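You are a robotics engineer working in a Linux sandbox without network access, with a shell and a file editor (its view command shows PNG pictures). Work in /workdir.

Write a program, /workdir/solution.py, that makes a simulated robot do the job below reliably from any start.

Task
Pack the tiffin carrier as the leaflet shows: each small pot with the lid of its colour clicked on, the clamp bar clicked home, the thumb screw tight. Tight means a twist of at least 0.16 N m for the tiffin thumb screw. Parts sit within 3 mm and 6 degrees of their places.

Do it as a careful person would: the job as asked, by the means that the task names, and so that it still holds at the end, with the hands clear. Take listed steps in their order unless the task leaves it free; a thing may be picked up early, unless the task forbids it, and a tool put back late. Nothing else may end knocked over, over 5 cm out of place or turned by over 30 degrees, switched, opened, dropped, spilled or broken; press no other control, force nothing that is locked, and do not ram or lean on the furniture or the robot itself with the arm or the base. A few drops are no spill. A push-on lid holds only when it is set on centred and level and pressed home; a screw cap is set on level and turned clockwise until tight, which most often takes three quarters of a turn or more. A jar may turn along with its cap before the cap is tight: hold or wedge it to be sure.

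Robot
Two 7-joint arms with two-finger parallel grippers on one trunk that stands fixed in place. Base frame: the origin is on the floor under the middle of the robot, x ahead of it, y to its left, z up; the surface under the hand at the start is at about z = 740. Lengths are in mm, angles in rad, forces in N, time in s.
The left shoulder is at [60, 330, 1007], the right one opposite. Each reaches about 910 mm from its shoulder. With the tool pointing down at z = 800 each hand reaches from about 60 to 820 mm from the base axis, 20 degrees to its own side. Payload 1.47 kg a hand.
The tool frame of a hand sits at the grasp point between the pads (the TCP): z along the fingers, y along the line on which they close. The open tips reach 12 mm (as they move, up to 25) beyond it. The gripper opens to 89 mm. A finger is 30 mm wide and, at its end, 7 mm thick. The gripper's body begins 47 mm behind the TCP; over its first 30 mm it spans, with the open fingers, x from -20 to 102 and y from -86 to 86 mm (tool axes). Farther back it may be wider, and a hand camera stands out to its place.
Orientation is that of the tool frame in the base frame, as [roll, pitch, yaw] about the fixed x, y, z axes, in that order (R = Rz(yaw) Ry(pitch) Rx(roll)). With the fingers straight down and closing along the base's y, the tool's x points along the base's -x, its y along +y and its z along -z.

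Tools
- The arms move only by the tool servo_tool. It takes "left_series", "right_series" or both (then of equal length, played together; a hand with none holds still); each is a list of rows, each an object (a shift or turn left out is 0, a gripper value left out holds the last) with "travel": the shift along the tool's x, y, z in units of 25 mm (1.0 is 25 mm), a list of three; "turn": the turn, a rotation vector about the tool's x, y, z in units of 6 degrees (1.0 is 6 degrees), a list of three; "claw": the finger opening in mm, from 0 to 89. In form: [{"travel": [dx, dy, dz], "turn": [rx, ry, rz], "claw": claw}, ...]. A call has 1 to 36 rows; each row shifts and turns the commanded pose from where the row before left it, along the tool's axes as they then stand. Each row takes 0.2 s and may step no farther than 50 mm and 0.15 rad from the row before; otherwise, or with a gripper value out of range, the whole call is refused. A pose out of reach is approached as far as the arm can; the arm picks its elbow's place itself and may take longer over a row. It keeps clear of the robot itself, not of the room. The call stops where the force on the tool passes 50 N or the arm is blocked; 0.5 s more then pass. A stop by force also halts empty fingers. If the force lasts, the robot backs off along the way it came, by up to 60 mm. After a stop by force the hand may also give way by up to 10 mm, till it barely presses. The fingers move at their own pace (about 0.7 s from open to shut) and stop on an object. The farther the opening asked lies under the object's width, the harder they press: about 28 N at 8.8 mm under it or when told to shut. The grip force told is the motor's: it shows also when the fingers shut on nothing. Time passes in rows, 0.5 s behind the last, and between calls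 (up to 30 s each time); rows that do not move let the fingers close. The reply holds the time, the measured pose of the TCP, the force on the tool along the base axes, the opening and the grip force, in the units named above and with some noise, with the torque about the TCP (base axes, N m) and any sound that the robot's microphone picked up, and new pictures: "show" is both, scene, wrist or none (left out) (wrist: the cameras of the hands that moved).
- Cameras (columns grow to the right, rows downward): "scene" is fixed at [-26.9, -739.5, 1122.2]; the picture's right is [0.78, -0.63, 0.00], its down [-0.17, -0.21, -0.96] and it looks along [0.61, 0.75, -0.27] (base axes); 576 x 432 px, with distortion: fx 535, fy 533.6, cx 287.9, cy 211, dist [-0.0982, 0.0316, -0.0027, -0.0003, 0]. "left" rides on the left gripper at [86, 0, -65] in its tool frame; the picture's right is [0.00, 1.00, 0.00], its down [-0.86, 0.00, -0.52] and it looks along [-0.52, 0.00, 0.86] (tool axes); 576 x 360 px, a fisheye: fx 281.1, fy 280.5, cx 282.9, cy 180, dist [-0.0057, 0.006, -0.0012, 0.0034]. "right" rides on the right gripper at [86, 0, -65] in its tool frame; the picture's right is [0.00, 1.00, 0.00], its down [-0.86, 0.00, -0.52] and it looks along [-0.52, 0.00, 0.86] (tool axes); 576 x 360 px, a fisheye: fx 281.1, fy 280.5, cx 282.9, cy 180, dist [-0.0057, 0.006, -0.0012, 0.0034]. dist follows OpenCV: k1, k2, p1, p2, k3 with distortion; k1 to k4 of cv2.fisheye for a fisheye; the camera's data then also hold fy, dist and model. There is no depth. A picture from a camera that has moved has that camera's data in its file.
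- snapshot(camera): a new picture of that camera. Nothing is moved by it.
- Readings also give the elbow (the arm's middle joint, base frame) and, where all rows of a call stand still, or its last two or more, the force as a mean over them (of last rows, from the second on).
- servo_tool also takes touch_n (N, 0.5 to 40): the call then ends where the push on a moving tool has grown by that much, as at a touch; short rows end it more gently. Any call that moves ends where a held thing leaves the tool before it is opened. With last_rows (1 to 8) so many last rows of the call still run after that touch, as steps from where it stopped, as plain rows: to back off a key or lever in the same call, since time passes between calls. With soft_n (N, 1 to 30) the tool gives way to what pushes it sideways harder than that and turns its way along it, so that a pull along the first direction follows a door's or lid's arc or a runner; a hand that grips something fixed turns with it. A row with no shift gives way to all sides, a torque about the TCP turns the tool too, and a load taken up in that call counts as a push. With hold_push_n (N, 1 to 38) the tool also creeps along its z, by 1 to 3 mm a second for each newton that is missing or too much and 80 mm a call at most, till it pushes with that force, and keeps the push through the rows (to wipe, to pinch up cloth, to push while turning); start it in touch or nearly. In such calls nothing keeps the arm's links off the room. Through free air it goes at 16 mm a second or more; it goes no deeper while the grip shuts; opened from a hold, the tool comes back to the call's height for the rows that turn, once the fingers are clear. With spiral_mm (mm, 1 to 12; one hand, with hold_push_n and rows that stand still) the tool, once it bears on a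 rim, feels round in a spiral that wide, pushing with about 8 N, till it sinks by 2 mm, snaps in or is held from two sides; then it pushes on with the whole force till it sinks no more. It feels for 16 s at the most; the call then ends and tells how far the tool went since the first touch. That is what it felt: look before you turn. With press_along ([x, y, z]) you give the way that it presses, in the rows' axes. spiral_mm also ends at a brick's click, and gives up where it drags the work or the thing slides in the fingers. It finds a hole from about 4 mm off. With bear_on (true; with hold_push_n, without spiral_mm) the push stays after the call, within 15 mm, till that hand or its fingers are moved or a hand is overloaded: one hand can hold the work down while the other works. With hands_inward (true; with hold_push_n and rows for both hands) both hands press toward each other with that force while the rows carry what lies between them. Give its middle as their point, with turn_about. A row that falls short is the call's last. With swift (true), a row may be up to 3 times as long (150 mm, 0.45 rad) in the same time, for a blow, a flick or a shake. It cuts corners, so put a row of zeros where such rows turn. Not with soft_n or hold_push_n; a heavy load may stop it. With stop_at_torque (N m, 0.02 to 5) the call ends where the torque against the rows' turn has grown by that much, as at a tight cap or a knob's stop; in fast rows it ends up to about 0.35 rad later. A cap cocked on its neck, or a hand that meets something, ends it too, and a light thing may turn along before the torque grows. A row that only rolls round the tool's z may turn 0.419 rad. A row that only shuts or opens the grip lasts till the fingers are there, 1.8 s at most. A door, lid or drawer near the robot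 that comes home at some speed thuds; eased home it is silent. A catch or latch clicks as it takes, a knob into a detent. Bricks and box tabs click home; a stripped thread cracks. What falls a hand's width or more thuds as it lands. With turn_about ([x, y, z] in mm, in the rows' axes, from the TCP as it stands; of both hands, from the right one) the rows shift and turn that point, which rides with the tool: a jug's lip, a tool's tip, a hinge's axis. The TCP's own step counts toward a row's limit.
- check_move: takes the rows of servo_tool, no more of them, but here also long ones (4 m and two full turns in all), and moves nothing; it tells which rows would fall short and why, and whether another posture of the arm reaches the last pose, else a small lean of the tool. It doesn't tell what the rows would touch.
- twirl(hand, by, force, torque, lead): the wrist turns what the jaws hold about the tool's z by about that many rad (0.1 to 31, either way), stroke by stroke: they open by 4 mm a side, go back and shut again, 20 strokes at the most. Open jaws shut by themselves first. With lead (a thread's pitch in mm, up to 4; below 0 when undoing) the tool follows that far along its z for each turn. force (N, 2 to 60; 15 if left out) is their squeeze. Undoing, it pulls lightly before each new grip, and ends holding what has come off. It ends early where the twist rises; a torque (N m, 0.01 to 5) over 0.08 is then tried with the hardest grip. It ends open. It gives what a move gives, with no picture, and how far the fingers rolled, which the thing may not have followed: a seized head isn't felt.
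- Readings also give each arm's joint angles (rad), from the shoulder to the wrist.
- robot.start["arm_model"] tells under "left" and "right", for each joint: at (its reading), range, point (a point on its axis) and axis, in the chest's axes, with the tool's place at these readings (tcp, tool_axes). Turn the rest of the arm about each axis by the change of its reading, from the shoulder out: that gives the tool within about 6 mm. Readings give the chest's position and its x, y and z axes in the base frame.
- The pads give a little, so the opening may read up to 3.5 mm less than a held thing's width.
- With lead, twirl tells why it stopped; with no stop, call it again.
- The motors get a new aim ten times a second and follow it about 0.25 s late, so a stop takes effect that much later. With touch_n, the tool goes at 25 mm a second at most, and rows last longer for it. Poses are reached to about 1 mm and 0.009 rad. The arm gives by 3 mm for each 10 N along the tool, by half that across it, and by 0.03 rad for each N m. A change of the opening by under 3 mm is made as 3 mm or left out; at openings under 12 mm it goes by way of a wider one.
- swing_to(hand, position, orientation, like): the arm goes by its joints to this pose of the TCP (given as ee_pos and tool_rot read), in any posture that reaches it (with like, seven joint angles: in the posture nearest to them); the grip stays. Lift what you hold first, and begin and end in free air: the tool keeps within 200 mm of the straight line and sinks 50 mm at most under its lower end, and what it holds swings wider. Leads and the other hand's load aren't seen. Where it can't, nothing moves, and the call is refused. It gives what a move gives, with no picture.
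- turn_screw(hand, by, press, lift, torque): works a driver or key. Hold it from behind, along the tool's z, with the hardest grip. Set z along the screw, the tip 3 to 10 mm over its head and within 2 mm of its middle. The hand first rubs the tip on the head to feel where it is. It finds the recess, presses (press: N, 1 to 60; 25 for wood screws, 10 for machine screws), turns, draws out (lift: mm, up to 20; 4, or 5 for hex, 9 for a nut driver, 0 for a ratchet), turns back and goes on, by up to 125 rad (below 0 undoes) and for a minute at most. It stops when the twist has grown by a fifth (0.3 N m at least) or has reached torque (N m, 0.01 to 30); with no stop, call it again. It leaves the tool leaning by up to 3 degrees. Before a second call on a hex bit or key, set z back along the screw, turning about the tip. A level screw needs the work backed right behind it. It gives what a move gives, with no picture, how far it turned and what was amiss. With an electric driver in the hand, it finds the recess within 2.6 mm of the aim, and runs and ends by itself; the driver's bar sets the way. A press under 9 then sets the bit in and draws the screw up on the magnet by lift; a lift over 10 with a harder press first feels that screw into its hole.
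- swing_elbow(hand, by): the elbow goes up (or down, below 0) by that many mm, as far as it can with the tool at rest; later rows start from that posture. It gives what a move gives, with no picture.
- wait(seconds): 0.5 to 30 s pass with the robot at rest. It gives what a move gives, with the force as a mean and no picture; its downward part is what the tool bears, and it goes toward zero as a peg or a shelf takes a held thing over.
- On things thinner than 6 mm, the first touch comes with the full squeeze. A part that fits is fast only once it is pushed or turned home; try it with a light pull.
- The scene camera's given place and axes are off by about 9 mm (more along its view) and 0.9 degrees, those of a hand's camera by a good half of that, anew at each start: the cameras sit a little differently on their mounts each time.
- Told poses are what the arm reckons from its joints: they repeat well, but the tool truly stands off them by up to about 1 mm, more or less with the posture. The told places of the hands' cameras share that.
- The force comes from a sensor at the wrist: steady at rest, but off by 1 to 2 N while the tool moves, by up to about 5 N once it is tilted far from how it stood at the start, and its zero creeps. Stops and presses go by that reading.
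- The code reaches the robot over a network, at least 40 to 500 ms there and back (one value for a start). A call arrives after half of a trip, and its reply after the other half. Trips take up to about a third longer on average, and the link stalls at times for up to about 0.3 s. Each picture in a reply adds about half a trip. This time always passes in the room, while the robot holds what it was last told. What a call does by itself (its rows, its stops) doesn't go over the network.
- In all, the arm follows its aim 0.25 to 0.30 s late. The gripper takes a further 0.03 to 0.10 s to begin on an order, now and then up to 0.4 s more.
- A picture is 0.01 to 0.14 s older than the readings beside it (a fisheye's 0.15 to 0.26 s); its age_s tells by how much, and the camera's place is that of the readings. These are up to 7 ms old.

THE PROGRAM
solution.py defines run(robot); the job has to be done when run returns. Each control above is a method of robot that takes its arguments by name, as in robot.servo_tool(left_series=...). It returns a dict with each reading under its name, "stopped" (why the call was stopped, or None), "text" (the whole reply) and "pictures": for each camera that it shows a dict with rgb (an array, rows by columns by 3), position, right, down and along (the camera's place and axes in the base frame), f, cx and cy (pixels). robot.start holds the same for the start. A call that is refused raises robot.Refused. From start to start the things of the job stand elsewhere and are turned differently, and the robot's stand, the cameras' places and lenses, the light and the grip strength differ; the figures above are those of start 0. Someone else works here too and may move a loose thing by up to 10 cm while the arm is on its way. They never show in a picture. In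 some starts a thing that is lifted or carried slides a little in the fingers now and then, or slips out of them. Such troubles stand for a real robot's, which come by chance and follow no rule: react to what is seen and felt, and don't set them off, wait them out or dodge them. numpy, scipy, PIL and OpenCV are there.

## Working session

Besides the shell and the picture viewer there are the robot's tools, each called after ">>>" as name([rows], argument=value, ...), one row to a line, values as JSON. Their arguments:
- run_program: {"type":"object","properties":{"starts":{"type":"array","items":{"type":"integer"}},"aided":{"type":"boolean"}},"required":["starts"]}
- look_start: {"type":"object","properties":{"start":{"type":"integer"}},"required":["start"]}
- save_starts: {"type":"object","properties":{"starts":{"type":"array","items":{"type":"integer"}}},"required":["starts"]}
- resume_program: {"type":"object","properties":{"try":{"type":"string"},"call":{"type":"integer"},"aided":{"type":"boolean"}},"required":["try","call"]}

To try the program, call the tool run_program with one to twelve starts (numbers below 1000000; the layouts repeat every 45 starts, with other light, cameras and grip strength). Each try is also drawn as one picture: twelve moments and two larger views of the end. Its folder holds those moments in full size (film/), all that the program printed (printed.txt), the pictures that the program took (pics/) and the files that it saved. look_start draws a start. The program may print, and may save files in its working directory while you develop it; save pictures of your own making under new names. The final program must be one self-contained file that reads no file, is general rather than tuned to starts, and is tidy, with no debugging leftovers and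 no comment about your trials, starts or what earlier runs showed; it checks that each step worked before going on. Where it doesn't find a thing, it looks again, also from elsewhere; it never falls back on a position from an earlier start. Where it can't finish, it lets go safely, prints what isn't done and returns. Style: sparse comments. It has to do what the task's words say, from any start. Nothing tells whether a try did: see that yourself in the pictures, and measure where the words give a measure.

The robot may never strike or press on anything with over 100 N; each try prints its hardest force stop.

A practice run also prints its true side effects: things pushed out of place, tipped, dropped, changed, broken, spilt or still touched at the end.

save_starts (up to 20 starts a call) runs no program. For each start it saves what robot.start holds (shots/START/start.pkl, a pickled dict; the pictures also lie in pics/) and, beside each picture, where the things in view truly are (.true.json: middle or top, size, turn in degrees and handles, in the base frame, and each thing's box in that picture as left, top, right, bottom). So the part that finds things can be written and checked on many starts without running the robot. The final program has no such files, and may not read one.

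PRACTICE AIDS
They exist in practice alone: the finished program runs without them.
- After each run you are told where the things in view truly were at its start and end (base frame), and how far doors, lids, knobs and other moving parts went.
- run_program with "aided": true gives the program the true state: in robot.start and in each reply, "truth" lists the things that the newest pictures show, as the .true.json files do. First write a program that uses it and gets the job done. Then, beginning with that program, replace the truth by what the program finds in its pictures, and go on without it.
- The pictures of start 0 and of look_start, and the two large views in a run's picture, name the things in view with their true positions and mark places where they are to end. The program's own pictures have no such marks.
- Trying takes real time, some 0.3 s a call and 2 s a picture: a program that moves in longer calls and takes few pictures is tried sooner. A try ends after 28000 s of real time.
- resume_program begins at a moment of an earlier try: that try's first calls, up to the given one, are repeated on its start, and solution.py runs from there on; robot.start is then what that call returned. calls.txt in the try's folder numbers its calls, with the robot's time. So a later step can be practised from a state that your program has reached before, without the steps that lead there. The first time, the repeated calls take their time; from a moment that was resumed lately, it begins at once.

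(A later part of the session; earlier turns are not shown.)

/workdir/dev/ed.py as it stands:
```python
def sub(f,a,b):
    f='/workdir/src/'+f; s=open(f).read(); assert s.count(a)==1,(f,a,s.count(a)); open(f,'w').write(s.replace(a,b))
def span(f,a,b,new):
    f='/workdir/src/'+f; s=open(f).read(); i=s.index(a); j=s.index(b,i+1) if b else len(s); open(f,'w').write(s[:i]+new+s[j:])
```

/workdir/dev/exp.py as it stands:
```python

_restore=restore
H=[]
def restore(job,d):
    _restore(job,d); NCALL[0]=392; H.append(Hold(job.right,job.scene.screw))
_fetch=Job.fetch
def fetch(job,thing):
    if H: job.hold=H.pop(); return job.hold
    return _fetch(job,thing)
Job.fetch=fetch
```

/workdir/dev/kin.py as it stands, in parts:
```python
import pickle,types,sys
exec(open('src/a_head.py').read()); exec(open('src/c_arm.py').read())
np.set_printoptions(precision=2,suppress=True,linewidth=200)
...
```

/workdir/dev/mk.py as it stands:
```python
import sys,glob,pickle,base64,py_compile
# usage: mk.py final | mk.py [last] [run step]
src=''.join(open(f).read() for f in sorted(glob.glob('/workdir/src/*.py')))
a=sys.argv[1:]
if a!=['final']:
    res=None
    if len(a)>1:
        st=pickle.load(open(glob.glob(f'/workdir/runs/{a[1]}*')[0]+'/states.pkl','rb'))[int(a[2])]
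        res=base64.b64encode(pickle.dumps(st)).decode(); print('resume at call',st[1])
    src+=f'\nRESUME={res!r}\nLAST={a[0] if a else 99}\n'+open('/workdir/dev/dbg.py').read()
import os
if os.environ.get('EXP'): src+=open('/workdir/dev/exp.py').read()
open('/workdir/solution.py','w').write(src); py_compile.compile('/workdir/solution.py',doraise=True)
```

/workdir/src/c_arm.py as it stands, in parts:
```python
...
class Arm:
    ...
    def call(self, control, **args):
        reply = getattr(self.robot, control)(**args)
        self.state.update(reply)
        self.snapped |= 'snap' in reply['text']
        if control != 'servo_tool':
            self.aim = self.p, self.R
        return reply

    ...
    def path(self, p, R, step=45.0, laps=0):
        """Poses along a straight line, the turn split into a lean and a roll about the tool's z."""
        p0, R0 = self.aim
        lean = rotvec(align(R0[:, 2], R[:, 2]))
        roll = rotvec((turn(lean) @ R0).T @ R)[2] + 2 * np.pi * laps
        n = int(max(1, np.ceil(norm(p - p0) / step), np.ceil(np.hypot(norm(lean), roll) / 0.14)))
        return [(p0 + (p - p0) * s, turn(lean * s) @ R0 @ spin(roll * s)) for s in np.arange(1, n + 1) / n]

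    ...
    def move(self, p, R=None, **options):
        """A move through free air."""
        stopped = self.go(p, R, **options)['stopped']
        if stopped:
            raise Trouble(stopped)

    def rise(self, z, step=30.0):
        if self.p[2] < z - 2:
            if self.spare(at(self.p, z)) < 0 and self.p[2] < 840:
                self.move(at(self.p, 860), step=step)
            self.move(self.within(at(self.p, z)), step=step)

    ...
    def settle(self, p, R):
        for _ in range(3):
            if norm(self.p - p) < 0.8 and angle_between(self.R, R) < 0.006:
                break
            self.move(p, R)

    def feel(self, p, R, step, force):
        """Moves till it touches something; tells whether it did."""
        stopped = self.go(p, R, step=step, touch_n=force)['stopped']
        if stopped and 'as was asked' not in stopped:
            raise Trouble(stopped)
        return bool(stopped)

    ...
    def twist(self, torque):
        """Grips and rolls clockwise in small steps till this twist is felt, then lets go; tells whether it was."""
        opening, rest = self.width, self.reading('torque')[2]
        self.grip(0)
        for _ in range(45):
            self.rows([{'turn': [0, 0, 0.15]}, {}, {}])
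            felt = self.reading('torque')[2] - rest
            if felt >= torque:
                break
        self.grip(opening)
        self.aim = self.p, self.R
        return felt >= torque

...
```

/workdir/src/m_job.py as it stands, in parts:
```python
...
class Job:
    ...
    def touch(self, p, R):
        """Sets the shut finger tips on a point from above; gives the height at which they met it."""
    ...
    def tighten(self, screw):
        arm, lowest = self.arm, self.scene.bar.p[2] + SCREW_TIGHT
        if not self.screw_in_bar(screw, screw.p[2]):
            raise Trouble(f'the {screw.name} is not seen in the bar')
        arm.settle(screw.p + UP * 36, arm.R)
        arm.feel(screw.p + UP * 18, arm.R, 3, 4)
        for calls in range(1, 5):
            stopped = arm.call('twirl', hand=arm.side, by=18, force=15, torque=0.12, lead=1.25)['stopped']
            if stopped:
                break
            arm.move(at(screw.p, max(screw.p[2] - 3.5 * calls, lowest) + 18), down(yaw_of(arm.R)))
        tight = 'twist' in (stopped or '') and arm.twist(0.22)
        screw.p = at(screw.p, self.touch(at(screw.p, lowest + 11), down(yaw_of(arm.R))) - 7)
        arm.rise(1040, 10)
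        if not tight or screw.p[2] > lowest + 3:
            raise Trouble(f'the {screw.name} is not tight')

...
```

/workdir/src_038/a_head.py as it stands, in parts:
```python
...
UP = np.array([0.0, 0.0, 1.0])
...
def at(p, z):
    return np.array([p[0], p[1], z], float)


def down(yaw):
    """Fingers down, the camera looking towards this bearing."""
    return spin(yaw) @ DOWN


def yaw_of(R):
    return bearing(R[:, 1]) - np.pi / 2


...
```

```bash
cd /workdir; awk '/STEP 16/{f=1} f{print}' runs/041_start59/log.txt | cut -c1-260; for r in runs/039* runs/040* runs/037*; do echo $r; awk '/STEP 16/{f=1} f{print}' $r/log.txt | grep -E "twirl|TEXT|n3 " | sed -E 's/ p \[.*yaw/ yaw/; s/lean.*T/T/; s/ w .*E[-0-9,]+//; s/\{.*\}//' | cut -c1-150 | awk '/n3/{printf "%s %s | ", $6,$7; next}{print}'; echo; done
```

```text
STEP 16 the thumb screw tight
  c412 r servo n1  p [ 448.7   -8.3 1051.1] yaw -140 lean 0 F [-0.7  0.   0.1] T0.00 w 50.4 0.1 q7 0.0 E129,-290,1294  
  c413 r servo n1 {'show': 'wrist'} p [ 448.8   -8.4 1051. ] yaw -140 lean 0 F [-0.6 -0.1  0. ] T0.00 w 50.4 0.1 q7 0.0 E129,-290,1294  
  shot 5
    carrier True lid [448.  -11.4 918.3] err [-1.  -0.4  0.3] dyaw 0.0 tilt 0/0
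    take thumb screw [448.  -10.9 983.5] err [-1.  -0.9 -0.5] dyaw 0.0 tilt 0/0 sc 0.91 n 80
  c414 r servo n1  p [ 448.3  -10.4 1018.9] yaw -140 lean 0 F [-0.6  0.1  0.6] T0.00 w 50.4 0.0 q7 0.0 E128,-290,1293  
  c415 r servo n1  p [ 448.2  -10.6 1018.6] yaw -140 lean 0 F [-0.5  0.   0.3] T-0.01 w 50.4 0.1 q7 0.0 E128,-290,1293  
  c416 r servo n1  p [ 447.7  -11.6 1019.6] yaw -140 lean 0 F [-0.4  0.   0.2] T0.00 w 50.4 0.1 q7 0.0 E127,-290,1293  
  c417 r servo n7 {'touch_n': 4} p [ 448.2  -11.  1000.8] yaw -140 lean 0 F [-0.4 -0.3  0.2] T0.00 w 50.4 0.0 q7 0.0 E130,-290,1294  
  c418 r twirl n0 {'by': 18, 'force': 15, 'torque': 0.12, 'lead': 1.25} p [448.8 -10.3 998.3] yaw 88 lean 1 F [-0.4 -0.2  0.3] T0.00 w 44.0 0.1 q7 2.3 E125,-284,1294  ['fingers rolled: 17.994', 'strokes: 7']
     TEXT : [125.0, -284.9, 1294.0] | chest position: [0.1, -0.0, 1007.0] | chest axes: [[1.0, 0.0, 0.0], [0.0, 1.0, 0.0], [0.0, 0.0, 1.0]] | fingers rolled: 17.994 | strokes: 7
  c419 r servo n1  p [448.7 -11.5 998.5] yaw 88 lean 0 F [-0.7 -0.1  0.1] T-0.01 w 44.0 0.1 q7 2.3 E124,-286,1293  
  c420 r twirl n0 {'by': 18, 'force': 15, 'torque': 0.12, 'lead': 1.25} p [448.8 -10.2 996. ] yaw 68 lean 1 F [-0.4  0.   0.4] T0.00 w 44.0 0.0 q7 2.7 E128,-283,1292  ['fingers rolled: 16.057', 'strokes: 6']
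     TEXT : [128.0, -283.0, 1292.9] | chest position: [0.1, -0.0, 1007.0] | chest axes: [[1.0, 0.0, 0.0], [0.0, 1.0, 0.0], [0.0, 0.0, 1.0]] | fingers rolled: 16.057 | strokes: 6
  c421 r servo n1  p [448.5 -11.  994.5] yaw 68 lean 0 F [-0.4  0.1  0.2] T0.00 w 44.0 0.1 q7 2.7 E124,-284,1294  
  c422 r twirl n0 {'by': 18, 'force': 15, 'torque': 0.12, 'lead': 1.25} p [449.2 -11.  993.7] yaw -129 lean 0 F [-0.5 -0.1  0.2] T0.00 w 44.0 0.1 q7 -0.2 E127,-287,1293 the twist at the wrist rose to the torque asked for ['fingers rolled: 3.194', 'strokes: 4']
     TEXT hest position: [0.1, -0.0, 1007.0] | chest axes: [[1.0, 0.0, 0.0], [0.0, 1.0, 0.0], [0.0, 0.0, 1.0]] | fingers rolled: 3.194 | strokes: 4 | stopped: the twist at the wrist rose to the torque asked for
  c423 r servo n1  p [449.2 -11.1 993.7] yaw -129 lean 0 F [-0.5 -0.2  0.3] T0.00 w 29.2 28.3 q7 -0.2 E127,-287,1293  
  c424 r servo n3  p [449.2 -11.  993.7] yaw -129 lean 0 F [-0.3 -0.3  0.1] T0.29 w 29.2 27.6 q7 -0.2 E127,-287,1293  
  c425 r servo n1  p [449.2 -11.  993.7] yaw -130 lean 0 F [-0.6 -0.2  0.2] T0.00 w 44.0 0.0 q7 -0.2 E127,-287,1293  
  c426 r servo n4  p [ 448.9  -11.4 1021.3] yaw -130 lean 0 F [-0.2 -0.3  0. ] T0.00 w 44.0 0.2 q7 -0.2 E123,-288,1295  
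  c427 r servo n1  p [ 448.9  -11.4 1021.3] yaw -130 lean 0 F [-0.2 -0.2  0. ] T0.00 w 0.0 22.2 q7 -0.2 E123,-288,1295  
  c428 r servo n1  p [ 447.7  -10.8 1019.9] yaw -130 lean 0 F [-0.3 -0.2  0.4] T-0.01 w 0.0 22.4 q7 -0.2 E125,-287,1294  
  c429 r servo n15 {'touch_n': 2} p [ 447.8  -11.3 1007.4] yaw -130 lean 0 F [-0.4 -0.4  0.9] T0.01 w 0.0 22.7 q7 -0.2 E126,-287,1294 stopped in row 15 (right hand): the force on the tool changed by as much as was asked; the 
    touch [448.  -10.9 987. ] met 983.0
  c430 r servo n4  p [ 447.8  -11.4 1040. ] yaw -130 lean 0 F [-0.3 -0.2 -0.1] T0.00 w 0.0 22.7 q7 -0.2 E123,-288,1295  
DONE 16 call 430 344s [448.  -10.9 976. ] err [-2.   0.1  0. ] dyaw 0.0 tilt 0/0
  c431 r servo n2  p [ 447.9  -11.  1074.9] yaw -130 lean 0 F [-0.4 -0.3  0.1] T-0.01 w 0.0 21.9 q7 -0.2 E122,-287,1295  
  c432 r swing n0 {'position': [310, -390, 1090], 'orientation': [3.141592653589793, 0, 0], 'like': [-0.2, -0.5, 0.0, 2.15, 0.0, 1.5, 0.0]} p [ 309.5 -390.2 1089.8] yaw 180 lean 0 F [-0.2  0.1  0.4] T0.00 w 0.0 22.1 q7 -0.2 E-99,-297,1256  
steps done 17 calls 432 shots 6 450s
runs/039_start49
  c434 r twirl n0  yaw 88 T0.02  ['fingers rolled: 17.994', 'strokes: 7']
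     TEXT : [220.9, -182.9, 1209.0] | chest position: [-0.0, -0.1, 1007.1] | chest axes: [[1.0, 0.0, 0.0], [0.0, 1.0, 0.0], [0.0, 0.0, 1.0]] | fingers
  c436 r twirl n0  yaw 58 T0.00  ['fingers rolled: 16.232', 'strokes: 6']
     TEXT : [210.9, -178.1, 1212.9] | chest position: [-0.0, -0.1, 1007.1] | chest axes: [[1.0, 0.0, 0.0], [0.0, 1.0, 0.0], [0.0, 0.0, 1.0]] | fingers
  c438 r twirl n0  yaw 117 T0.00 the twist at the wrist rose to the torque asked for ['fingers rolled: 2.321', 'strokes: 3']
     TEXT est position: [-0.0, -0.1, 1007.1] | chest axes: [[1.0, 0.0, 0.0], [0.0, 1.0, 0.0], [0.0, 0.0, 1.0]] | fingers rolled: 2.321 | strokes: 3 | 
117 T0.16 | 116 T0.19 | 115 T0.18 | 114 T0.21 | 113 T0.20 | 113 T0.22 | 
runs/039_start59

runs/039_start60
  c468 r twirl n0  yaw 85 T-0.01  ['fingers rolled: 17.994', 'strokes: 7']
     TEXT : [159.8, -264.0, 1280.1] | chest position: [0.1, -0.1, 1007.0] | chest axes: [[1.0, 0.0, 0.0], [0.0, 1.0, 0.0], [0.0, 0.0, 1.0]] | fingers 
  c470 r twirl n0  yaw 65 T-0.01  ['fingers rolled: 16.057', 'strokes: 6']
     TEXT : [161.2, -260.0, 1278.0] | chest position: [0.1, -0.1, 1007.0] | chest axes: [[1.0, 0.0, 0.0], [0.0, 1.0, 0.0], [0.0, 0.0, 1.0]] | fingers 
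  c472 r twirl n0  yaw -128 T-0.02 the twist at the wrist rose to the torque asked for ['fingers rolled: 3.194', 'strokes: 4']
     TEXT hest position: [0.1, -0.1, 1007.0] | chest axes: [[1.0, 0.0, 0.0], [0.0, 1.0, 0.0], [0.0, 0.0, 1.0]] | fingers rolled: 3.194 | strokes: 4 | 
-129 T0.19 | -130 T0.18 | -131 T0.19 | -132 T0.19 | -132 T0.21 | 
runs/039_start61
  c460 r twirl n0  yaw 99 T-0.02  ['fingers rolled: 17.994', 'strokes: 7']
     TEXT : [178.9, -190.0, 1242.0] | chest position: [-0.1, 0.0, 1006.9] | chest axes: [[1.0, 0.0, 0.0], [0.0, 1.0, 0.0], [0.0, 0.0, 1.0]] | fingers 
  c462 r twirl n0  yaw 68 T-0.02  ['fingers rolled: 16.232', 'strokes: 6']
     TEXT : [173.1, -183.8, 1241.2] | chest position: [-0.1, 0.0, 1006.9] | chest axes: [[1.0, 0.0, 0.0], [0.0, 1.0, 0.0], [0.0, 0.0, 1.0]] | fingers 
  c464 r twirl n0  yaw -117 T-0.02 the twist at the wrist rose to the torque asked for ['fingers rolled: 3.194', 'strokes: 4']
     TEXT hest position: [-0.1, 0.0, 1006.9] | chest axes: [[1.0, 0.0, 0.0], [0.0, 1.0, 0.0], [0.0, 0.0, 1.0]] | fingers rolled: 3.194 | strokes: 4 | 
-117 T0.17 | -118 T0.16 | -119 T0.16 | -120 T0.19 | -121 T0.19 | -122 T0.21 | 
runs/039_start64
  c468 r twirl n0  yaw 95 T0.02  ['fingers rolled: 17.994', 'strokes: 7']
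     TEXT : [168.9, -225.1, 1263.2] | chest position: [0.3, 0.1, 1007.0] | chest axes: [[1.0, 0.0, 0.0], [0.0, 1.0, 0.0], [0.0, 0.0, 1.0]] | fingers r
  c470 r twirl n0  yaw 75 T0.01  ['fingers rolled: 16.057', 'strokes: 6']
     TEXT : [160.9, -224.0, 1265.9] | chest position: [0.3, 0.1, 1007.0] | chest axes: [[1.0, 0.0, 0.0], [0.0, 1.0, 0.0], [0.0, 0.0, 1.0]] | fingers r
  c472 r twirl n0  yaw -122 T0.01 the twist at the wrist rose to the torque asked for ['fingers rolled: 3.194', 'strokes: 4']
     TEXT chest position: [0.3, 0.1, 1007.0] | chest axes: [[1.0, 0.0, 0.0], [0.0, 1.0, 0.0], [0.0, 0.0, 1.0]] | fingers rolled: 3.194 | strokes: 4 | 
-122 T0.20 | -123 T0.20 | -124 T0.22 | -125 T0.22 | -125 T0.23 | 
runs/040_start59
  c454 r twirl n0  yaw 88 T0.00  ['fingers rolled: 17.994', 'strokes: 7']
     TEXT : [128.1, -283.0, 1293.1] | chest position: [0.1, -0.0, 1007.0] | chest axes: [[1.0, 0.0, 0.0], [0.0, 1.0, 0.0], [0.0, 0.0, 1.0]] | fingers 
  c456 r twirl n0  yaw 68 T0.00  ['fingers rolled: 16.057', 'strokes: 6']
     TEXT : [126.0, -284.3, 1294.1] | chest position: [0.1, -0.0, 1007.0] | chest axes: [[1.0, 0.0, 0.0], [0.0, 1.0, 0.0], [0.0, 0.0, 1.0]] | fingers 
  c458 r twirl n0  yaw -130 T0.00 the twist at the wrist rose to the torque asked for ['fingers rolled: 3.211', 'strokes: 4']
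     TEXT hest position: [0.1, -0.0, 1007.0] | chest axes: [[1.0, 0.0, 0.0], [0.0, 1.0, 0.0], [0.0, 0.0, 1.0]] | fingers rolled: 3.211 | strokes: 4 | 
-130 T0.16 | -131 T0.16 | -132 T0.18 | -133 T0.18 | -134 T0.18 | -135 T0.19 | -136 T0.21 | -136 T0.21 | -137 T0.22 | 
runs/037_start16
  c439 r twirl n0  yaw 98 T0.00  ['fingers rolled: 17.994', 'strokes: 7']
     TEXT : [181.0, -187.0, 1238.0] | chest position: [-0.0, 0.1, 1006.9] | chest axes: [[1.0, 0.0, 0.0], [0.0, 1.0, 0.0], [0.0, 0.0, 1.0]] | fingers 
  c441 r twirl n0  yaw 68 T0.00  ['fingers rolled: 16.232', 'strokes: 6']
     TEXT : [173.2, -182.9, 1239.9] | chest position: [-0.0, 0.1, 1006.9] | chest axes: [[1.0, 0.0, 0.0], [0.0, 1.0, 0.0], [0.0, 0.0, 1.0]] | fingers 
  c443 r twirl n0  yaw -114 T0.00 the twist at the wrist rose to the torque asked for ['fingers rolled: 3.194', 'strokes: 4']
     TEXT hest position: [-0.0, 0.1, 1006.9] | chest axes: [[1.0, 0.0, 0.0], [0.0, 1.0, 0.0], [0.0, 0.0, 1.0]] | fingers rolled: 3.194 | strokes: 4 | 
-115 T0.16 | -116 T0.17 | -117 T0.15 | -118 T0.17 | -118 T0.19 | -119 T0.19 | -121 T0.21 | -121 T0.20 | -122 T0.23 | 
```

```bash
cd /workdir; wc -l runs/041_start59/calls.txt; sed -n '420,436p' runs/041_start59/calls.txt | cut -c1-140; cat > /tmp/e.py <<'EOF'
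import sys; sys.path.insert(0,'dev')
from ed import *
sub('m_job.py',"""        arm.settle(screw.p + UP * 36, arm.R)
        arm.feel(screw.p + UP * 18, arm.R, 3, 4)
""","""        R = down(yaw_of(arm.R))
        arm.settle(screw.p + UP * 36, R)
        arm.feel(screw.p + UP * 18, R, 3, 4)
""")
span('m_job.py',"            stopped = arm.call('twirl'","        arm.rise(1040, 10)","""            stopped = arm.call('twirl', hand=arm.side, by=18, force=10, torque=0.06, lead=1.25)['stopped']
            arm.move(at(screw.p, max(screw.p[2] - 3.5 * calls, lowest) + 18), R)
            if stopped:
                break
        tight = 'twist' in (stopped or '') and arm.twist(0.22)
        screw.p = at(screw.p, self.touch(at(screw.p, lowest + 11), R) - 7)
""")
sub('c_arm.py',"for _ in range(45):","for _ in range(90):")
EOF
python3 /tmp/e.py; python3 dev/mk.py 99 041_start59 16
```

```text
445 runs/041_start59/calls.txt
420 766.3 s servo_tool
421 767.1 s servo_tool
422 770.5 s swing_to
423 773.9 s servo_tool
424 775.4 s servo_tool
425 776.3 s servo_tool
426 777.3 s servo_tool
427 778.2 s servo_tool
428 779.0 s servo_tool
429 779.8 s servo_tool
430 781.8 s servo_tool
431 843.4 s twirl
432 844.2 s servo_tool
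433 903.4 s twirl
434 904.2 s servo_tool
435 936.1 s twirl
436 937.3 s servo_tool
resume at call 411
```

>>> resume_program(try="041_start59", call=424, aided=true)

```text
start 59: the program ran to its end; ended at 965 s after 30 calls; force stops 0; side effects: none; picture: runs/042_start59/film.png
truly, at the start (base frame, mm): rice tin middle [485.0, 165.0, 774.0], turned -90.0 degrees; dal tin middle [492.0, 397.0, 774.0], turned 139.0 degrees; egg curry tin middle [301.0, 429.0, 773.0], turned 10.0 degrees; divided tin middle [274.0, 146.0, 774.0], turned 91.0 degrees; chutney pot middle [369.0, -361.0, 764.0], turned -144.0 degrees; laddoo middle [302.0, -202.0, 768.0], turned -29.0 degrees; pickle pot middle [308.0, 20.0, 764.0], turned -36.0 degrees; laddoo middle [240.0, -307.0, 768.0], turned 110.0 degrees; tiffin lid middle [479.0, -207.0, 765.0], turned 94.0 degrees; chutney pot lid middle [246.0, -77.0, 758.0], turned -13.0 degrees; pickle pot lid middle [404.0, -426.0, 758.0], turned 174.0 degrees; tiffin clamp bar middle [485.0, -355.0, 770.0], turned -90.0 degrees; tiffin thumb screw middle [215.0, -187.0, 751.0], turned 157.0 degrees; tiffin frame middle [450.0, -10.0, 856.0], turned -90.0 degrees; tiffin parts board middle [400.0, -10.0, 757.0], turned -90.0 degrees; tiffin leaflet middle [787.0, 13.0, 873.0], turned -91.0 degrees
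truly, at the end (base frame, mm): rice tin middle [449.0, -11.0, 780.0], turned -90.0 degrees; dal tin middle [449.0, -12.0, 820.0], turned 89.0 degrees; egg curry tin middle [449.0, -12.0, 860.0], turned -90.0 degrees; divided tin middle [449.0, -12.0, 900.0], turned 89.0 degrees; tiffin lid middle [449.0, -12.0, 931.0], turned 113.0 degrees; tiffin clamp bar middle [450.0, -11.0, 957.0], turned 90.0 degrees; tiffin thumb screw middle [450.0, -11.0, 964.0], turned -28.0 degrees
steps done 17 calls 441 shots 1 344s
```

```bash
cd /workdir; for r in runs/042*; do echo $r; awk '/STEP 16/{f=1} f{print}' $r/log.txt | grep -v TEXT | sed -E 's/lean.*T/T/; s/ w .*q7/ q7/; s/E[-0-9,]+//; s/\{.*\}//' | cut -c1-170 | awk '/n3 /{printf "%s %s | ", $(NF-3),$(NF-2); next}{print}'; echo; done
```

```text
runs/042_start59
STEP 16 the thumb screw tight
  c412 r servo n1  p [ 448.5   -9.7 1049.6] yaw -140 T0.00 q7 0.0   
  c413 r servo n1  p [ 448.6   -9.7 1049.8] yaw -140 T0.00 q7 0.0   
  shot 0
    carrier True lid [448.3 -11.4 918.3] err [-0.7 -0.4  0.3] dyaw 0.0 tilt 0/0
    take thumb screw [448.3 -10.9 983.5] err [-0.7 -0.9 -0.5] dyaw 0.0 tilt 0/0 sc 0.89 n 80
  c414 r servo n1  p [ 448.   -10.1 1020. ] yaw -140 T0.00 q7 0.0   
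  c415 r servo n1  p [ 448.3  -10.4 1019.9] yaw -140 T-0.01 q7 0.0   
  c416 r servo n7  p [ 448.2  -10.8 1001.2] yaw -140 T-0.01 q7 0.0   
  c417 r twirl n0  p [449.3 -10.5 998.8] yaw 87 T-0.01 q7 2.3   ['fingers rolled: 17.994', 'strokes: 7']
  c418 r servo n17  p [447.4 -11.1 998.2] yaw -140 T-0.01 q7 0.0   
  c419 r twirl n0  p [449.2 -10.  995. ] yaw 88 T0.00 q7 2.3   ['fingers rolled: 17.994', 'strokes: 7']
  c420 r servo n17  p [447.8 -11.3 995.1] yaw -140 T-0.01 q7 0.0   
  c421 r twirl n0  p [449.7 -10.5 994.7] yaw 144 T-0.01 q7 1.3  the twist at the wrist rose to the torque asked for ['fingers rolled: 1.1', 'strokes: 3']
  c422 r servo n10  p [448.7 -11.1 994. ] yaw -140 T0.00 q7 0.0   
  c423 r servo n1  p [448.7 -11.  994.1] yaw -141 T0.00 q7 0.0   
-141 T0.14 | -142 T0.15 | -143 T0.13 | -144 T0.17 | -145 T0.16 | -145 T0.20 | -146 T0.19 | -147 T0.21 | -148 T0.21 | -149 T0.24 |   c434 r servo n1  p [448.6 -10.9 994. ] yaw -149 T0.01 q7 0.2   
  c435 r servo n4  p [ 448.5  -11.2 1021.1] yaw -149 T0.00 q7 0.2   
  c436 r servo n1  p [ 448.5  -11.2 1020.9] yaw -149 T0.00 q7 0.2   
  c437 r servo n2  p [ 448.4  -11.3 1020.2] yaw -141 T0.00 q7 0.0   
  c438 r servo n15  p [ 448.5  -10.9 1007.4] yaw -141 T0.00 q7 0.0  stopped in row 15 (right hand): the force on the tool changed by as much as was asked; the 
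    touch [448.3 -10.9 987. ] met 983.0
  c439 r servo n4  p [ 448.4  -10.9 1040. ] yaw -141 T0.00 q7 0.0   
DONE 16 call 439 341s [448.3 -10.9 976. ] err [-1.7  0.1  0. ] dyaw 0.0 tilt 0/0
  c440 r servo n2  p [ 448.7  -10.7 1075. ] yaw -141 T0.00 q7 0.0   
  c441 r swing n0  p [ 309.4 -390.4 1089.6] yaw -180 T0.00 q7 -0.2   
steps done 17 calls 441 shots 1 344s
```

```bash
cd /workdir; python3 dev/mk.py
```

```text
(no output)
```

>>> run_program(starts=[45,46,47,48,51,52,53,55], aided=true)

```text
start 45: the program ran to its end; ended at 1115 s after 466 calls; force stops 0; side effects: none; picture: runs/043_start45/film.png
truly, at the start (base frame, mm): rice tin middle [585.0, 215.0, 774.0], turned -90.0 degrees; dal tin middle [635.0, 386.0, 774.0], turned -151.0 degrees; egg curry tin middle [411.0, 418.0, 774.0], turned -32.0 degrees; divided tin middle [406.0, 214.0, 774.0], turned -112.0 degrees; chutney pot middle [410.0, -219.0, 764.0], turned 156.0 degrees; laddoo middle [440.0, 34.0, 768.0], turned 16.0 degrees; pickle pot middle [347.0, -35.0, 764.0], turned 147.0 degrees; laddoo middle [424.0, -25.0, 768.0], turned -116.0 degrees; tiffin lid middle [635.0, -123.0, 765.0], turned 107.0 degrees; chutney pot lid middle [421.0, -290.0, 758.0], turned 146.0 degrees; pickle pot lid middle [518.0, -376.0, 758.0], turned -26.0 degrees; tiffin clamp bar middle [585.0, -305.0, 770.0], turned -90.0 degrees; tiffin thumb screw middle [479.0, -269.0, 767.0], turned 113.0 degrees; tiffin frame middle [550.0, 40.0, 856.0], turned -90.0 degrees; tiffin parts board middle [500.0, 40.0, 757.0], turned -90.0 degrees
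truly, at the end (base frame, mm): rice tin middle [550.0, 41.0, 780.0], turned 88.0 degrees; dal tin middle [549.0, 41.0, 820.0], turned -92.0 degrees; egg curry tin middle [549.0, 41.0, 860.0], turned -91.0 degrees; divided tin middle [549.0, 41.0, 900.0], turned -91.0 degrees; chutney pot middle [583.0, 40.0, 895.0], turned 145.0 degrees; pickle pot middle [516.0, 42.0, 895.0], turned 116.0 degrees; tiffin lid middle [550.0, 41.0, 931.0], turned 97.0 degrees; chutney pot lid middle [583.0, 40.0, 904.0], turned 164.0 degrees; pickle pot lid middle [516.0, 42.0, 904.0], turned -27.0 degrees; tiffin clamp bar middle [550.0, 40.0, 957.0], turned -91.0 degrees; tiffin thumb screw middle [550.0, 40.0, 964.0], turned -81.0 degrees
  !! set_aside
steps done 17 calls 466 shots 98 1371s

start 46: the program ran to its end; ended at 1144 s after 453 calls; force stops 0; side effects: none; picture: runs/043_start46/film.png
truly, at the start (base frame, mm): rice tin middle [543.0, 249.0, 774.0], turned 177.0 degrees; dal tin middle [512.0, 433.0, 774.0], turned -154.0 degrees; egg curry tin middle [310.0, 513.0, 774.0], turned -103.0 degrees; divided tin middle [320.0, 265.0, 774.0], turned -90.0 degrees; chutney pot middle [267.0, 128.0, 764.0], turned 131.0 degrees; laddoo middle [288.0, -330.0, 768.0], turned 47.0 degrees; pickle pot middle [329.0, -164.0, 764.0], turned -161.0 degrees; laddoo middle [321.0, 9.0, 768.0], turned 168.0 degrees; tiffin lid middle [463.0, -56.0, 765.0], turned 86.0 degrees; chutney pot lid middle [247.0, 6.0, 758.0], turned 12.0 degrees; pickle pot lid middle [417.0, -276.0, 758.0], turned -28.0 degrees; tiffin clamp bar middle [485.0, -255.0, 770.0], turned -90.0 degrees; tiffin thumb screw middle [273.0, -255.0, 767.0], turned 116.0 degrees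; tiffin frame middle [450.0, 90.0, 856.0], turned -90.0 degrees; tiffin parts board middle [400.0, 90.0, 757.0], turned -90.0 degrees; tiffin leaflet middle [737.0, 22.0, 873.0], turned -89.0 degrees
truly, at the end (base frame, mm): rice tin middle [449.0, 89.0, 780.0], turned -90.0 degrees; dal tin middle [450.0, 89.0, 820.0], turned -90.0 degrees; egg curry tin middle [450.0, 90.0, 860.0], turned -90.0 degrees; divided tin middle [450.0, 90.0, 900.0], turned -90.0 degrees; chutney pot middle [484.0, 90.0, 895.0], turned 70.0 degrees; laddoo middle [449.0, 124.0, 899.0], turned 135.0 degrees; pickle pot middle [416.0, 90.0, 895.0], turned 180.0 degrees; laddoo middle [451.0, 57.0, 899.0], turned -92.0 degrees; tiffin lid middle [450.0, 90.0, 931.0], turned 55.0 degrees; chutney pot lid middle [484.0, 90.0, 904.0], turned -49.0 degrees; pickle pot lid middle [416.0, 90.0, 904.0], turned -28.0 degrees; tiffin clamp bar middle [450.0, 90.0, 957.0], turned -90.0 degrees; tiffin thumb screw middle [450.0, 90.0, 964.0], turned -70.0 degrees
steps done 17 calls 453 shots 97 1396s

start 47: the program ran to its end; ended at 528 s after 257 calls; force stops 0; side effects: tf pickle lid is still touched; picture: runs/043_start47/film.png
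truly, at the start (base frame, mm): rice tin middle [496.0, 314.0, 774.0], turned 171.0 degrees; dal tin middle [540.0, 512.0, 774.0], turned -52.0 degrees; egg curry tin middle [329.0, 509.0, 774.0], turned -104.0 degrees; divided tin middle [320.0, 315.0, 774.0], turned -90.0 degrees; chutney pot middle [263.0, 151.0, 764.0], turned 77.0 degrees; laddoo middle [279.0, -231.0, 768.0], turned 27.0 degrees; pickle pot middle [388.0, -117.0, 764.0], turned 96.0 degrees; laddoo middle [439.0, -234.0, 768.0], turned 10.0 degrees; tiffin lid middle [485.0, -40.0, 765.0], turned -90.0 degrees; chutney pot lid middle [375.0, 12.0, 758.0], turned -106.0 degrees; pickle pot lid middle [351.0, 156.0, 758.0], turned 30.0 degrees; tiffin clamp bar middle [485.0, -205.0, 770.0], turned -90.0 degrees; tiffin thumb screw middle [249.0, 63.0, 767.0], turned 108.0 degrees; tiffin frame middle [450.0, 140.0, 856.0], turned -90.0 degrees; tiffin parts board middle [400.0, 140.0, 757.0], turned -90.0 degrees; tiffin leaflet middle [780.0, 62.0, 873.0], turned -105.0 degrees
truly, at the end (base frame, mm): rice tin middle [448.0, 138.0, 780.0], turned -91.0 degrees; dal tin middle [448.0, 139.0, 820.0], turned -91.0 degrees; egg curry tin middle [448.0, 139.0, 860.0], turned -91.0 degrees; divided tin middle [449.0, 139.0, 900.0], turned -91.0 degrees; chutney pot middle [482.0, 138.0, 895.0], turned 15.0 degrees; laddoo middle [279.0, -231.0, 768.0], turned 27.0 degrees; pickle pot middle [415.0, 140.0, 895.0], turned 64.0 degrees; laddoo middle [439.0, -234.0, 768.0], turned 10.0 degrees; tiffin lid middle [485.0, -40.0, 765.0], turned -90.0 degrees; chutney pot lid middle [375.0, 12.0, 758.0], turned -106.0 degrees; pickle pot lid middle [278.0, 186.0, 957.0], turned -52.0 degrees;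 tiffin clamp bar middle [485.0, -205.0, 770.0], turned -90.0 degrees; tiffin thumb screw middle [251.0, 64.0, 767.0], turned 18.0 degrees; tiffin parts board middle [400.0, 140.0, 757.0], turned -90.0 degrees; tiffin frame middle [449.0, 140.0, 856.0], turned -91.0 degrees
  !! set_aside
Trouble: row 1 steps farther than a row can; nothing moved
  !! set_aside
Trouble: row 1 steps farther than a row can; nothing moved
  !! set_aside
Trouble: row 1 steps farther than a row can; nothing moved
  !! set_aside
Trouble: row 1 steps farther than a row can; nothing moved
  !! set_aside
Trouble: row 1 steps farther than a row can; nothing moved
  !! set_aside
Trouble: row 1 steps farther than a row can; nothing moved
  !! set_aside
Trouble: row 1 steps farther than a row can; nothing moved
  !! set_aside
Trouble: row 1 steps farther than a row can; nothing moved
  !! set_aside
Trouble: row 1 steps farther than a row can; nothing moved
  !! set_aside
Trouble: row 1 steps farther than a row can; nothing moved
  !! set_aside
Trouble: row 1 steps farther than a row can; nothing moved
  !! set_aside
Trouble: row 1 steps farther than a row can; nothing moved
Not done: the pickle pot lid clicked on; the chutney pot lid clicked on; the closed pots centred; the first laddoo in its place; the second laddoo in its place; the pots still in their places; the lid on; the clamp bar clicked home; the thumb screw in the bar; the thumb screw tight
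steps done 7 calls 245 shots 55 615s

start 48: the program ran to its end; ended at 985 s after 457 calls; force stops 0; side effects: none; picture: runs/043_start48/film.png
truly, at the start (base frame, mm): rice tin middle [557.0, 250.0, 774.0], turned 79.0 degrees; dal tin middle [500.0, 449.0, 774.0], turned -70.0 degrees; egg curry tin middle [320.0, 440.0, 774.0], turned -90.0 degrees; divided tin middle [296.0, 277.0, 774.0], turned -13.0 degrees; chutney pot middle [405.0, -317.0, 764.0], turned 18.0 degrees; laddoo middle [239.0, -39.0, 768.0], turned 81.0 degrees; pickle pot middle [257.0, -160.0, 764.0], turned -76.0 degrees; laddoo middle [290.0, -407.0, 758.0], turned 101.0 degrees; tiffin lid middle [474.0, -59.0, 765.0], turned 83.0 degrees; chutney pot lid middle [267.0, -285.0, 758.0], turned -168.0 degrees; pickle pot lid middle [400.0, -200.0, 758.0], turned 121.0 degrees; tiffin clamp bar middle [485.0, -255.0, 770.0], turned -90.0 degrees; tiffin thumb screw middle [320.0, -403.0, 754.0], turned 48.0 degrees; tiffin frame middle [450.0, 90.0, 856.0], turned -90.0 degrees; tiffin parts board middle [400.0, 90.0, 757.0], turned -90.0 degrees; tiffin leaflet middle [788.0, 119.0, 873.0], turned -81.0 degrees
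truly, at the end (base frame, mm): rice tin middle [450.0, 87.0, 780.0], turned 87.0 degrees; dal tin middle [450.0, 87.0, 820.0], turned -94.0 degrees; egg curry tin middle [451.0, 87.0, 860.0], turned -93.0 degrees; divided tin middle [451.0, 88.0, 900.0], turned -93.0 degrees; chutney pot middle [483.0, 86.0, 895.0], turned 15.0 degrees; laddoo middle [448.0, 54.0, 899.0], turned 118.0 degrees; pickle pot middle [418.0, 89.0, 895.0], turned -78.0 degrees; laddoo middle [451.0, 119.0, 900.0], turned 169.0 degrees; tiffin lid middle [451.0, 88.0, 931.0], turned 41.0 degrees; chutney pot lid middle [483.0, 86.0, 904.0], turned 179.0 degrees; pickle pot lid middle [418.0, 89.0, 904.0], turned 98.0 degrees; tiffin clamp bar middle [450.0, 90.0, 957.0], turned -93.0 degrees; tiffin thumb screw middle [450.0, 90.0, 964.0], turned -143.0 degrees
  !! TROUBLE 107 stopped in row 4 (left hand): the held thing left the tool; the commanded pose is now the measured o
Trouble: stopped in row 4 (left hand): the held thing left the tool; the commanded pose is now the measured one
steps done 17 calls 457 shots 102 1289s

start 51: the program ran to its end; ended at 1382 s after 632 calls; force stops 0; side effects: none; picture: runs/043_start51/film.png
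truly, at the start (base frame, mm): rice tin middle [621.0, 162.0, 774.0], turned -174.0 degrees; dal tin middle [602.0, 371.0, 774.0], turned -40.0 degrees; egg curry tin middle [357.0, 369.0, 774.0], turned -100.0 degrees; divided tin middle [370.0, 165.0, 774.0], turned -90.0 degrees; chutney pot middle [326.0, 14.0, 764.0], turned -76.0 degrees; laddoo middle [432.0, -152.0, 768.0], turned 119.0 degrees; pickle pot middle [341.0, -102.0, 764.0], turned -118.0 degrees; laddoo middle [361.0, -287.0, 768.0], turned -99.0 degrees; tiffin lid middle [565.0, -192.0, 765.0], turned 146.0 degrees; chutney pot lid middle [323.0, -212.0, 758.0], turned -120.0 degrees; pickle pot lid middle [434.0, -244.0, 758.0], turned 13.0 degrees; tiffin clamp bar middle [535.0, -355.0, 770.0], turned -90.0 degrees; tiffin thumb screw middle [304.0, -417.0, 767.0], turned 53.0 degrees; tiffin frame middle [500.0, -10.0, 856.0], turned -90.0 degrees; tiffin parts board middle [450.0, -10.0, 757.0], turned -90.0 degrees
truly, at the end (base frame, mm): rice tin middle [517.0, -11.0, 780.0], turned -113.0 degrees; dal tin middle [517.0, -11.0, 820.0], turned -113.0 degrees; egg curry tin middle [517.0, -11.0, 860.0], turned -93.0 degrees; divided tin middle [518.0, -11.0, 900.0], turned -91.0 degrees; chutney pot middle [551.0, -12.0, 895.0], turned -125.0 degrees; laddoo middle [517.0, -45.0, 899.0], turned -171.0 degrees; pickle pot middle [484.0, -10.0, 895.0], turned -147.0 degrees; laddoo middle [518.0, 22.0, 899.0], turned -15.0 degrees; tiffin lid middle [517.0, -11.0, 931.0], turned 138.0 degrees; chutney pot lid middle [551.0, -12.0, 904.0], turned -140.0 degrees; pickle pot lid middle [484.0, -10.0, 904.0], turned 10.0 degrees; tiffin clamp bar middle [517.0, -11.0, 957.0], turned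 89.0 degrees; tiffin thumb screw middle [517.0, -11.0, 964.0], turned -82.0 degrees
  !! set_aside
  !! TROUBLE 197 the egg curry tin does not go into its place
Trouble: the egg curry tin does not go into its place
  !! set_aside
steps done 17 calls 632 shots 125 1803s

start 52: the program ran to its end; ended at 1139 s after 480 calls; force stops 0; side effects: none; picture: runs/043_start52/film.png
truly, at the start (base frame, mm): rice tin middle [635.0, 215.0, 774.0], turned -90.0 degrees; dal tin middle [668.0, 401.0, 774.0], turned 155.0 degrees; egg curry tin middle [475.0, 423.0, 774.0], turned -107.0 degrees; divided tin middle [470.0, 215.0, 774.0], turned -90.0 degrees; chutney pot middle [425.0, 85.0, 764.0], turned -138.0 degrees; laddoo middle [410.0, -349.0, 768.0], turned -168.0 degrees; pickle pot middle [537.0, -80.0, 764.0], turned -25.0 degrees; laddoo middle [568.0, -170.0, 768.0], turned 31.0 degrees; tiffin lid middle [689.0, -129.0, 765.0], turned -35.0 degrees; chutney pot lid middle [395.0, -211.0, 758.0], turned 32.0 degrees; pickle pot lid middle [492.0, 49.0, 758.0], turned -87.0 degrees; tiffin clamp bar middle [635.0, -305.0, 770.0], turned -90.0 degrees; tiffin thumb screw middle [458.0, -276.0, 767.0], turned -125.0 degrees; tiffin frame middle [600.0, 40.0, 856.0], turned -90.0 degrees; tiffin parts board middle [550.0, 40.0, 757.0], turned -90.0 degrees
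truly, at the end (base frame, mm): rice tin middle [600.0, 40.0, 780.0], turned 89.0 degrees; dal tin middle [600.0, 40.0, 820.0], turned 89.0 degrees; egg curry tin middle [601.0, 40.0, 860.0], turned -91.0 degrees; divided tin middle [601.0, 41.0, 900.0], turned -91.0 degrees; chutney pot middle [635.0, 40.0, 895.0], turned -178.0 degrees; laddoo middle [600.0, 9.0, 899.0], turned -78.0 degrees; pickle pot middle [567.0, 41.0, 895.0], turned -36.0 degrees; laddoo middle [603.0, 76.0, 899.0], turned 107.0 degrees; tiffin lid middle [601.0, 40.0, 931.0], turned -35.0 degrees; chutney pot lid middle [635.0, 40.0, 904.0], turned 21.0 degrees; tiffin clamp bar middle [600.0, 41.0, 957.0], turned -91.0 degrees; tiffin thumb screw middle [600.0, 41.0, 964.0], turned -66.0 degrees
  !! set_aside
  !! TROUBLE 351 the second laddoo does not sit in its place
Trouble: the second laddoo does not sit in its place
steps done 17 calls 480 shots 101 1478s

start 53: the program ran to its end; ended at 1098 s after 473 calls; force stops 0; side effects: none; picture: runs/043_start53/film.png
truly, at the start (base frame, mm): rice tin middle [527.0, 309.0, 774.0], turned 69.0 degrees; dal tin middle [552.0, 552.0, 774.0], turned 177.0 degrees; egg curry tin middle [363.0, 532.0, 774.0], turned -128.0 degrees; divided tin middle [331.0, 307.0, 774.0], turned 16.0 degrees; chutney pot middle [396.0, 13.0, 764.0], turned -5.0 degrees; laddoo middle [385.0, -76.0, 768.0], turned -32.0 degrees; pickle pot middle [286.0, -81.0, 764.0], turned 24.0 degrees; laddoo middle [308.0, 72.0, 768.0], turned -46.0 degrees; tiffin lid middle [559.0, -22.0, 765.0], turned -151.0 degrees; chutney pot lid middle [340.0, 170.0, 758.0], turned 29.0 degrees; pickle pot lid middle [283.0, -216.0, 758.0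], turned -34.0 degrees; tiffin clamp bar middle [485.0, -205.0, 770.0], turned -90.0 degrees; tiffin thumb screw middle [440.0, -254.0, 767.0], turned -27.0 degrees; tiffin frame middle [450.0, 140.0, 856.0], turned -90.0 degrees; tiffin parts board middle [400.0, 140.0, 757.0], turned -90.0 degrees
truly, at the end (base frame, mm): rice tin middle [448.0, 139.0, 780.0], turned -91.0 degrees; dal tin middle [448.0, 139.0, 820.0], turned 89.0 degrees; egg curry tin middle [449.0, 139.0, 860.0], turned -91.0 degrees; divided tin middle [449.0, 139.0, 900.0], turned 89.0 degrees; laddoo middle [448.0, 173.0, 899.0], turned 28.0 degrees; pickle pot middle [415.0, 138.0, 895.0], turned 3.0 degrees; laddoo middle [448.0, 105.0, 899.0], turned -16.0 degrees; tiffin lid middle [449.0, 139.0, 931.0], turned 164.0 degrees; chutney pot lid middle [482.0, 138.0, 904.0], turned -12.0 degrees; pickle pot lid middle [415.0, 138.0, 904.0], turned -45.0 degrees; tiffin clamp bar middle [448.0, 139.0, 957.0], turned -91.0 degrees; tiffin thumb screw middle [448.0, 139.0, 964.0], turned -44.0 degrees; tiffin frame middle [448.0, 139.0, 856.0], turned -91.0 degrees; tiffin parts board middle [400.0, 140.0, 757.0], turned -90.0 degrees
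  !! set_aside
steps done 17 calls 473 shots 99 1418s

start 55: the program ran to its end; ended at 1144 s after 523 calls; force stops 0; side effects: none; picture: runs/043_start55/film.png
truly, at the start (base frame, mm): rice tin middle [535.0, 215.0, 774.0], turned -90.0 degrees; dal tin middle [587.0, 408.0, 774.0], turned -153.0 degrees; egg curry tin middle [378.0, 475.0, 774.0], turned 66.0 degrees; divided tin middle [367.0, 254.0, 774.0], turned -69.0 degrees; chutney pot middle [402.0, 85.0, 764.0], turned -126.0 degrees; laddoo middle [436.0, -263.0, 768.0], turned -7.0 degrees; pickle pot middle [296.0, -3.0, 764.0], turned 133.0 degrees; laddoo middle [488.0, -328.0, 768.0], turned -178.0 degrees; tiffin lid middle [508.0, -110.0, 765.0], turned -177.0 degrees; chutney pot lid middle [288.0, -105.0, 758.0], turned 26.0 degrees; pickle pot lid middle [314.0, -183.0, 758.0], turned -171.0 degrees; tiffin clamp bar middle [535.0, -305.0, 770.0], turned -90.0 degrees; tiffin thumb screw middle [321.0, -285.0, 767.0], turned 123.0 degrees; tiffin frame middle [500.0, 40.0, 856.0], turned -90.0 degrees; tiffin parts board middle [450.0, 40.0, 757.0], turned -90.0 degrees
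truly, at the end (base frame, mm): rice tin middle [499.0, 38.0, 780.0], turned 88.0 degrees; dal tin middle [498.0, 38.0, 820.0], turned -92.0 degrees; egg curry tin middle [498.0, 39.0, 860.0], turned -91.0 degrees; divided tin middle [498.0, 39.0, 900.0], turned -91.0 degrees; laddoo middle [500.0, 72.0, 899.0], turned -46.0 degrees; pickle pot middle [464.0, 39.0, 895.0], turned 112.0 degrees; laddoo middle [498.0, 7.0, 899.0], turned -88.0 degrees; tiffin lid middle [498.0, 39.0, 931.0], turned 151.0 degrees; chutney pot lid middle [531.0, 39.0, 904.0], turned -18.0 degrees; pickle pot lid middle [464.0, 39.0, 904.0], turned 169.0 degrees; tiffin clamp bar middle [499.0, 39.0, 957.0], turned -92.0 degrees; tiffin thumb screw middle [499.0, 39.0, 964.0], turned -79.0 degrees
  !! set_aside
  !! TROUBLE 340 stopped in row 2 (right hand): the held thing left the tool; the commanded pose is now the measured 
Trouble: stopped in row 2 (right hand): the held thing left the tool; the commanded pose is now the measured one
  !! set_aside
steps done 17 calls 523 shots 106 1491s
```

```bash
cd /workdir; for r in runs/043*; do python3 dev/sum.py $(basename $r); done | cut -c1-330
```

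```text
043_start45 grip 6 snap 7:16 8:19 14:14 | 11:aside@305
043_start46 grip 6 snap 7:15 8:19 14:20 | 
043_start47 grip 0 snap  | 7:aside@197 7:reach@199 7:reach@200 7:reach@201 7:aside@201 7:reach@202 7:reach@203 7:reach@204 7:reach@205 7:aside@205 7:reach@206 7:reach@207 7:reach@208 7:reach@209 7:aside@209 7:reach@210 7:reach@211 7:reach@212 7:reach@213 7:aside@213 7:reach@214 7:reach@215 7:reach@216 7:reach@217 7:aside@217 7:r
043_start48 grip 4 snap 7:15 8:22 14:22 | 3:gone@99(divid) 3:TROUBLE@107 3:gone@110(divid) 15:gone@394(thumb) 15:gone@396(thumb)
043_start51 grip 6 snap 7:23 8:18 14:22 | 1:aside@57 3:moved@131 3:holderr@134[1.6 -1.5 -2.4] 3:blocked@137 3:blocked@143 3:blocked@149 3:blocked@155 3:blocked@161 3:blocked@167 3:blocked@173 3:blocked@179 3:holderr@182[1.7 -1.5 -3.6] 3:blocked@185 3:blocked@191 3:blocked@197 3:TROUBLE@197 3:aside@197 3:blocked@221 3:blocked@227
043_start52 grip 6 snap 7:21 8:15 14:14 | 7:aside@200 11:off@333 11:off@351 11:TROUBLE@351 11:near[1.2 2.2 0.]
043_start53 grip 5 snap 7:19 8:15 14:17 | 8:aside@239 8:reach@247 11:near[-1.2 1.5 0.]
043_start55 grip 20 snap 7:24 8:15 14:20 | 6:aside@183 11:off@334 11:TROUBLE@340 11:aside@340 11:near[1.7 -0.3 0.] 15:holderr@474[1.3 -1.7 -0.4] 15:blocked@477 15:holderr@480[2.1 -1.4 0.4] 15:blocked@483 15:holderr@486[1.9 -1.7 0.3]
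```

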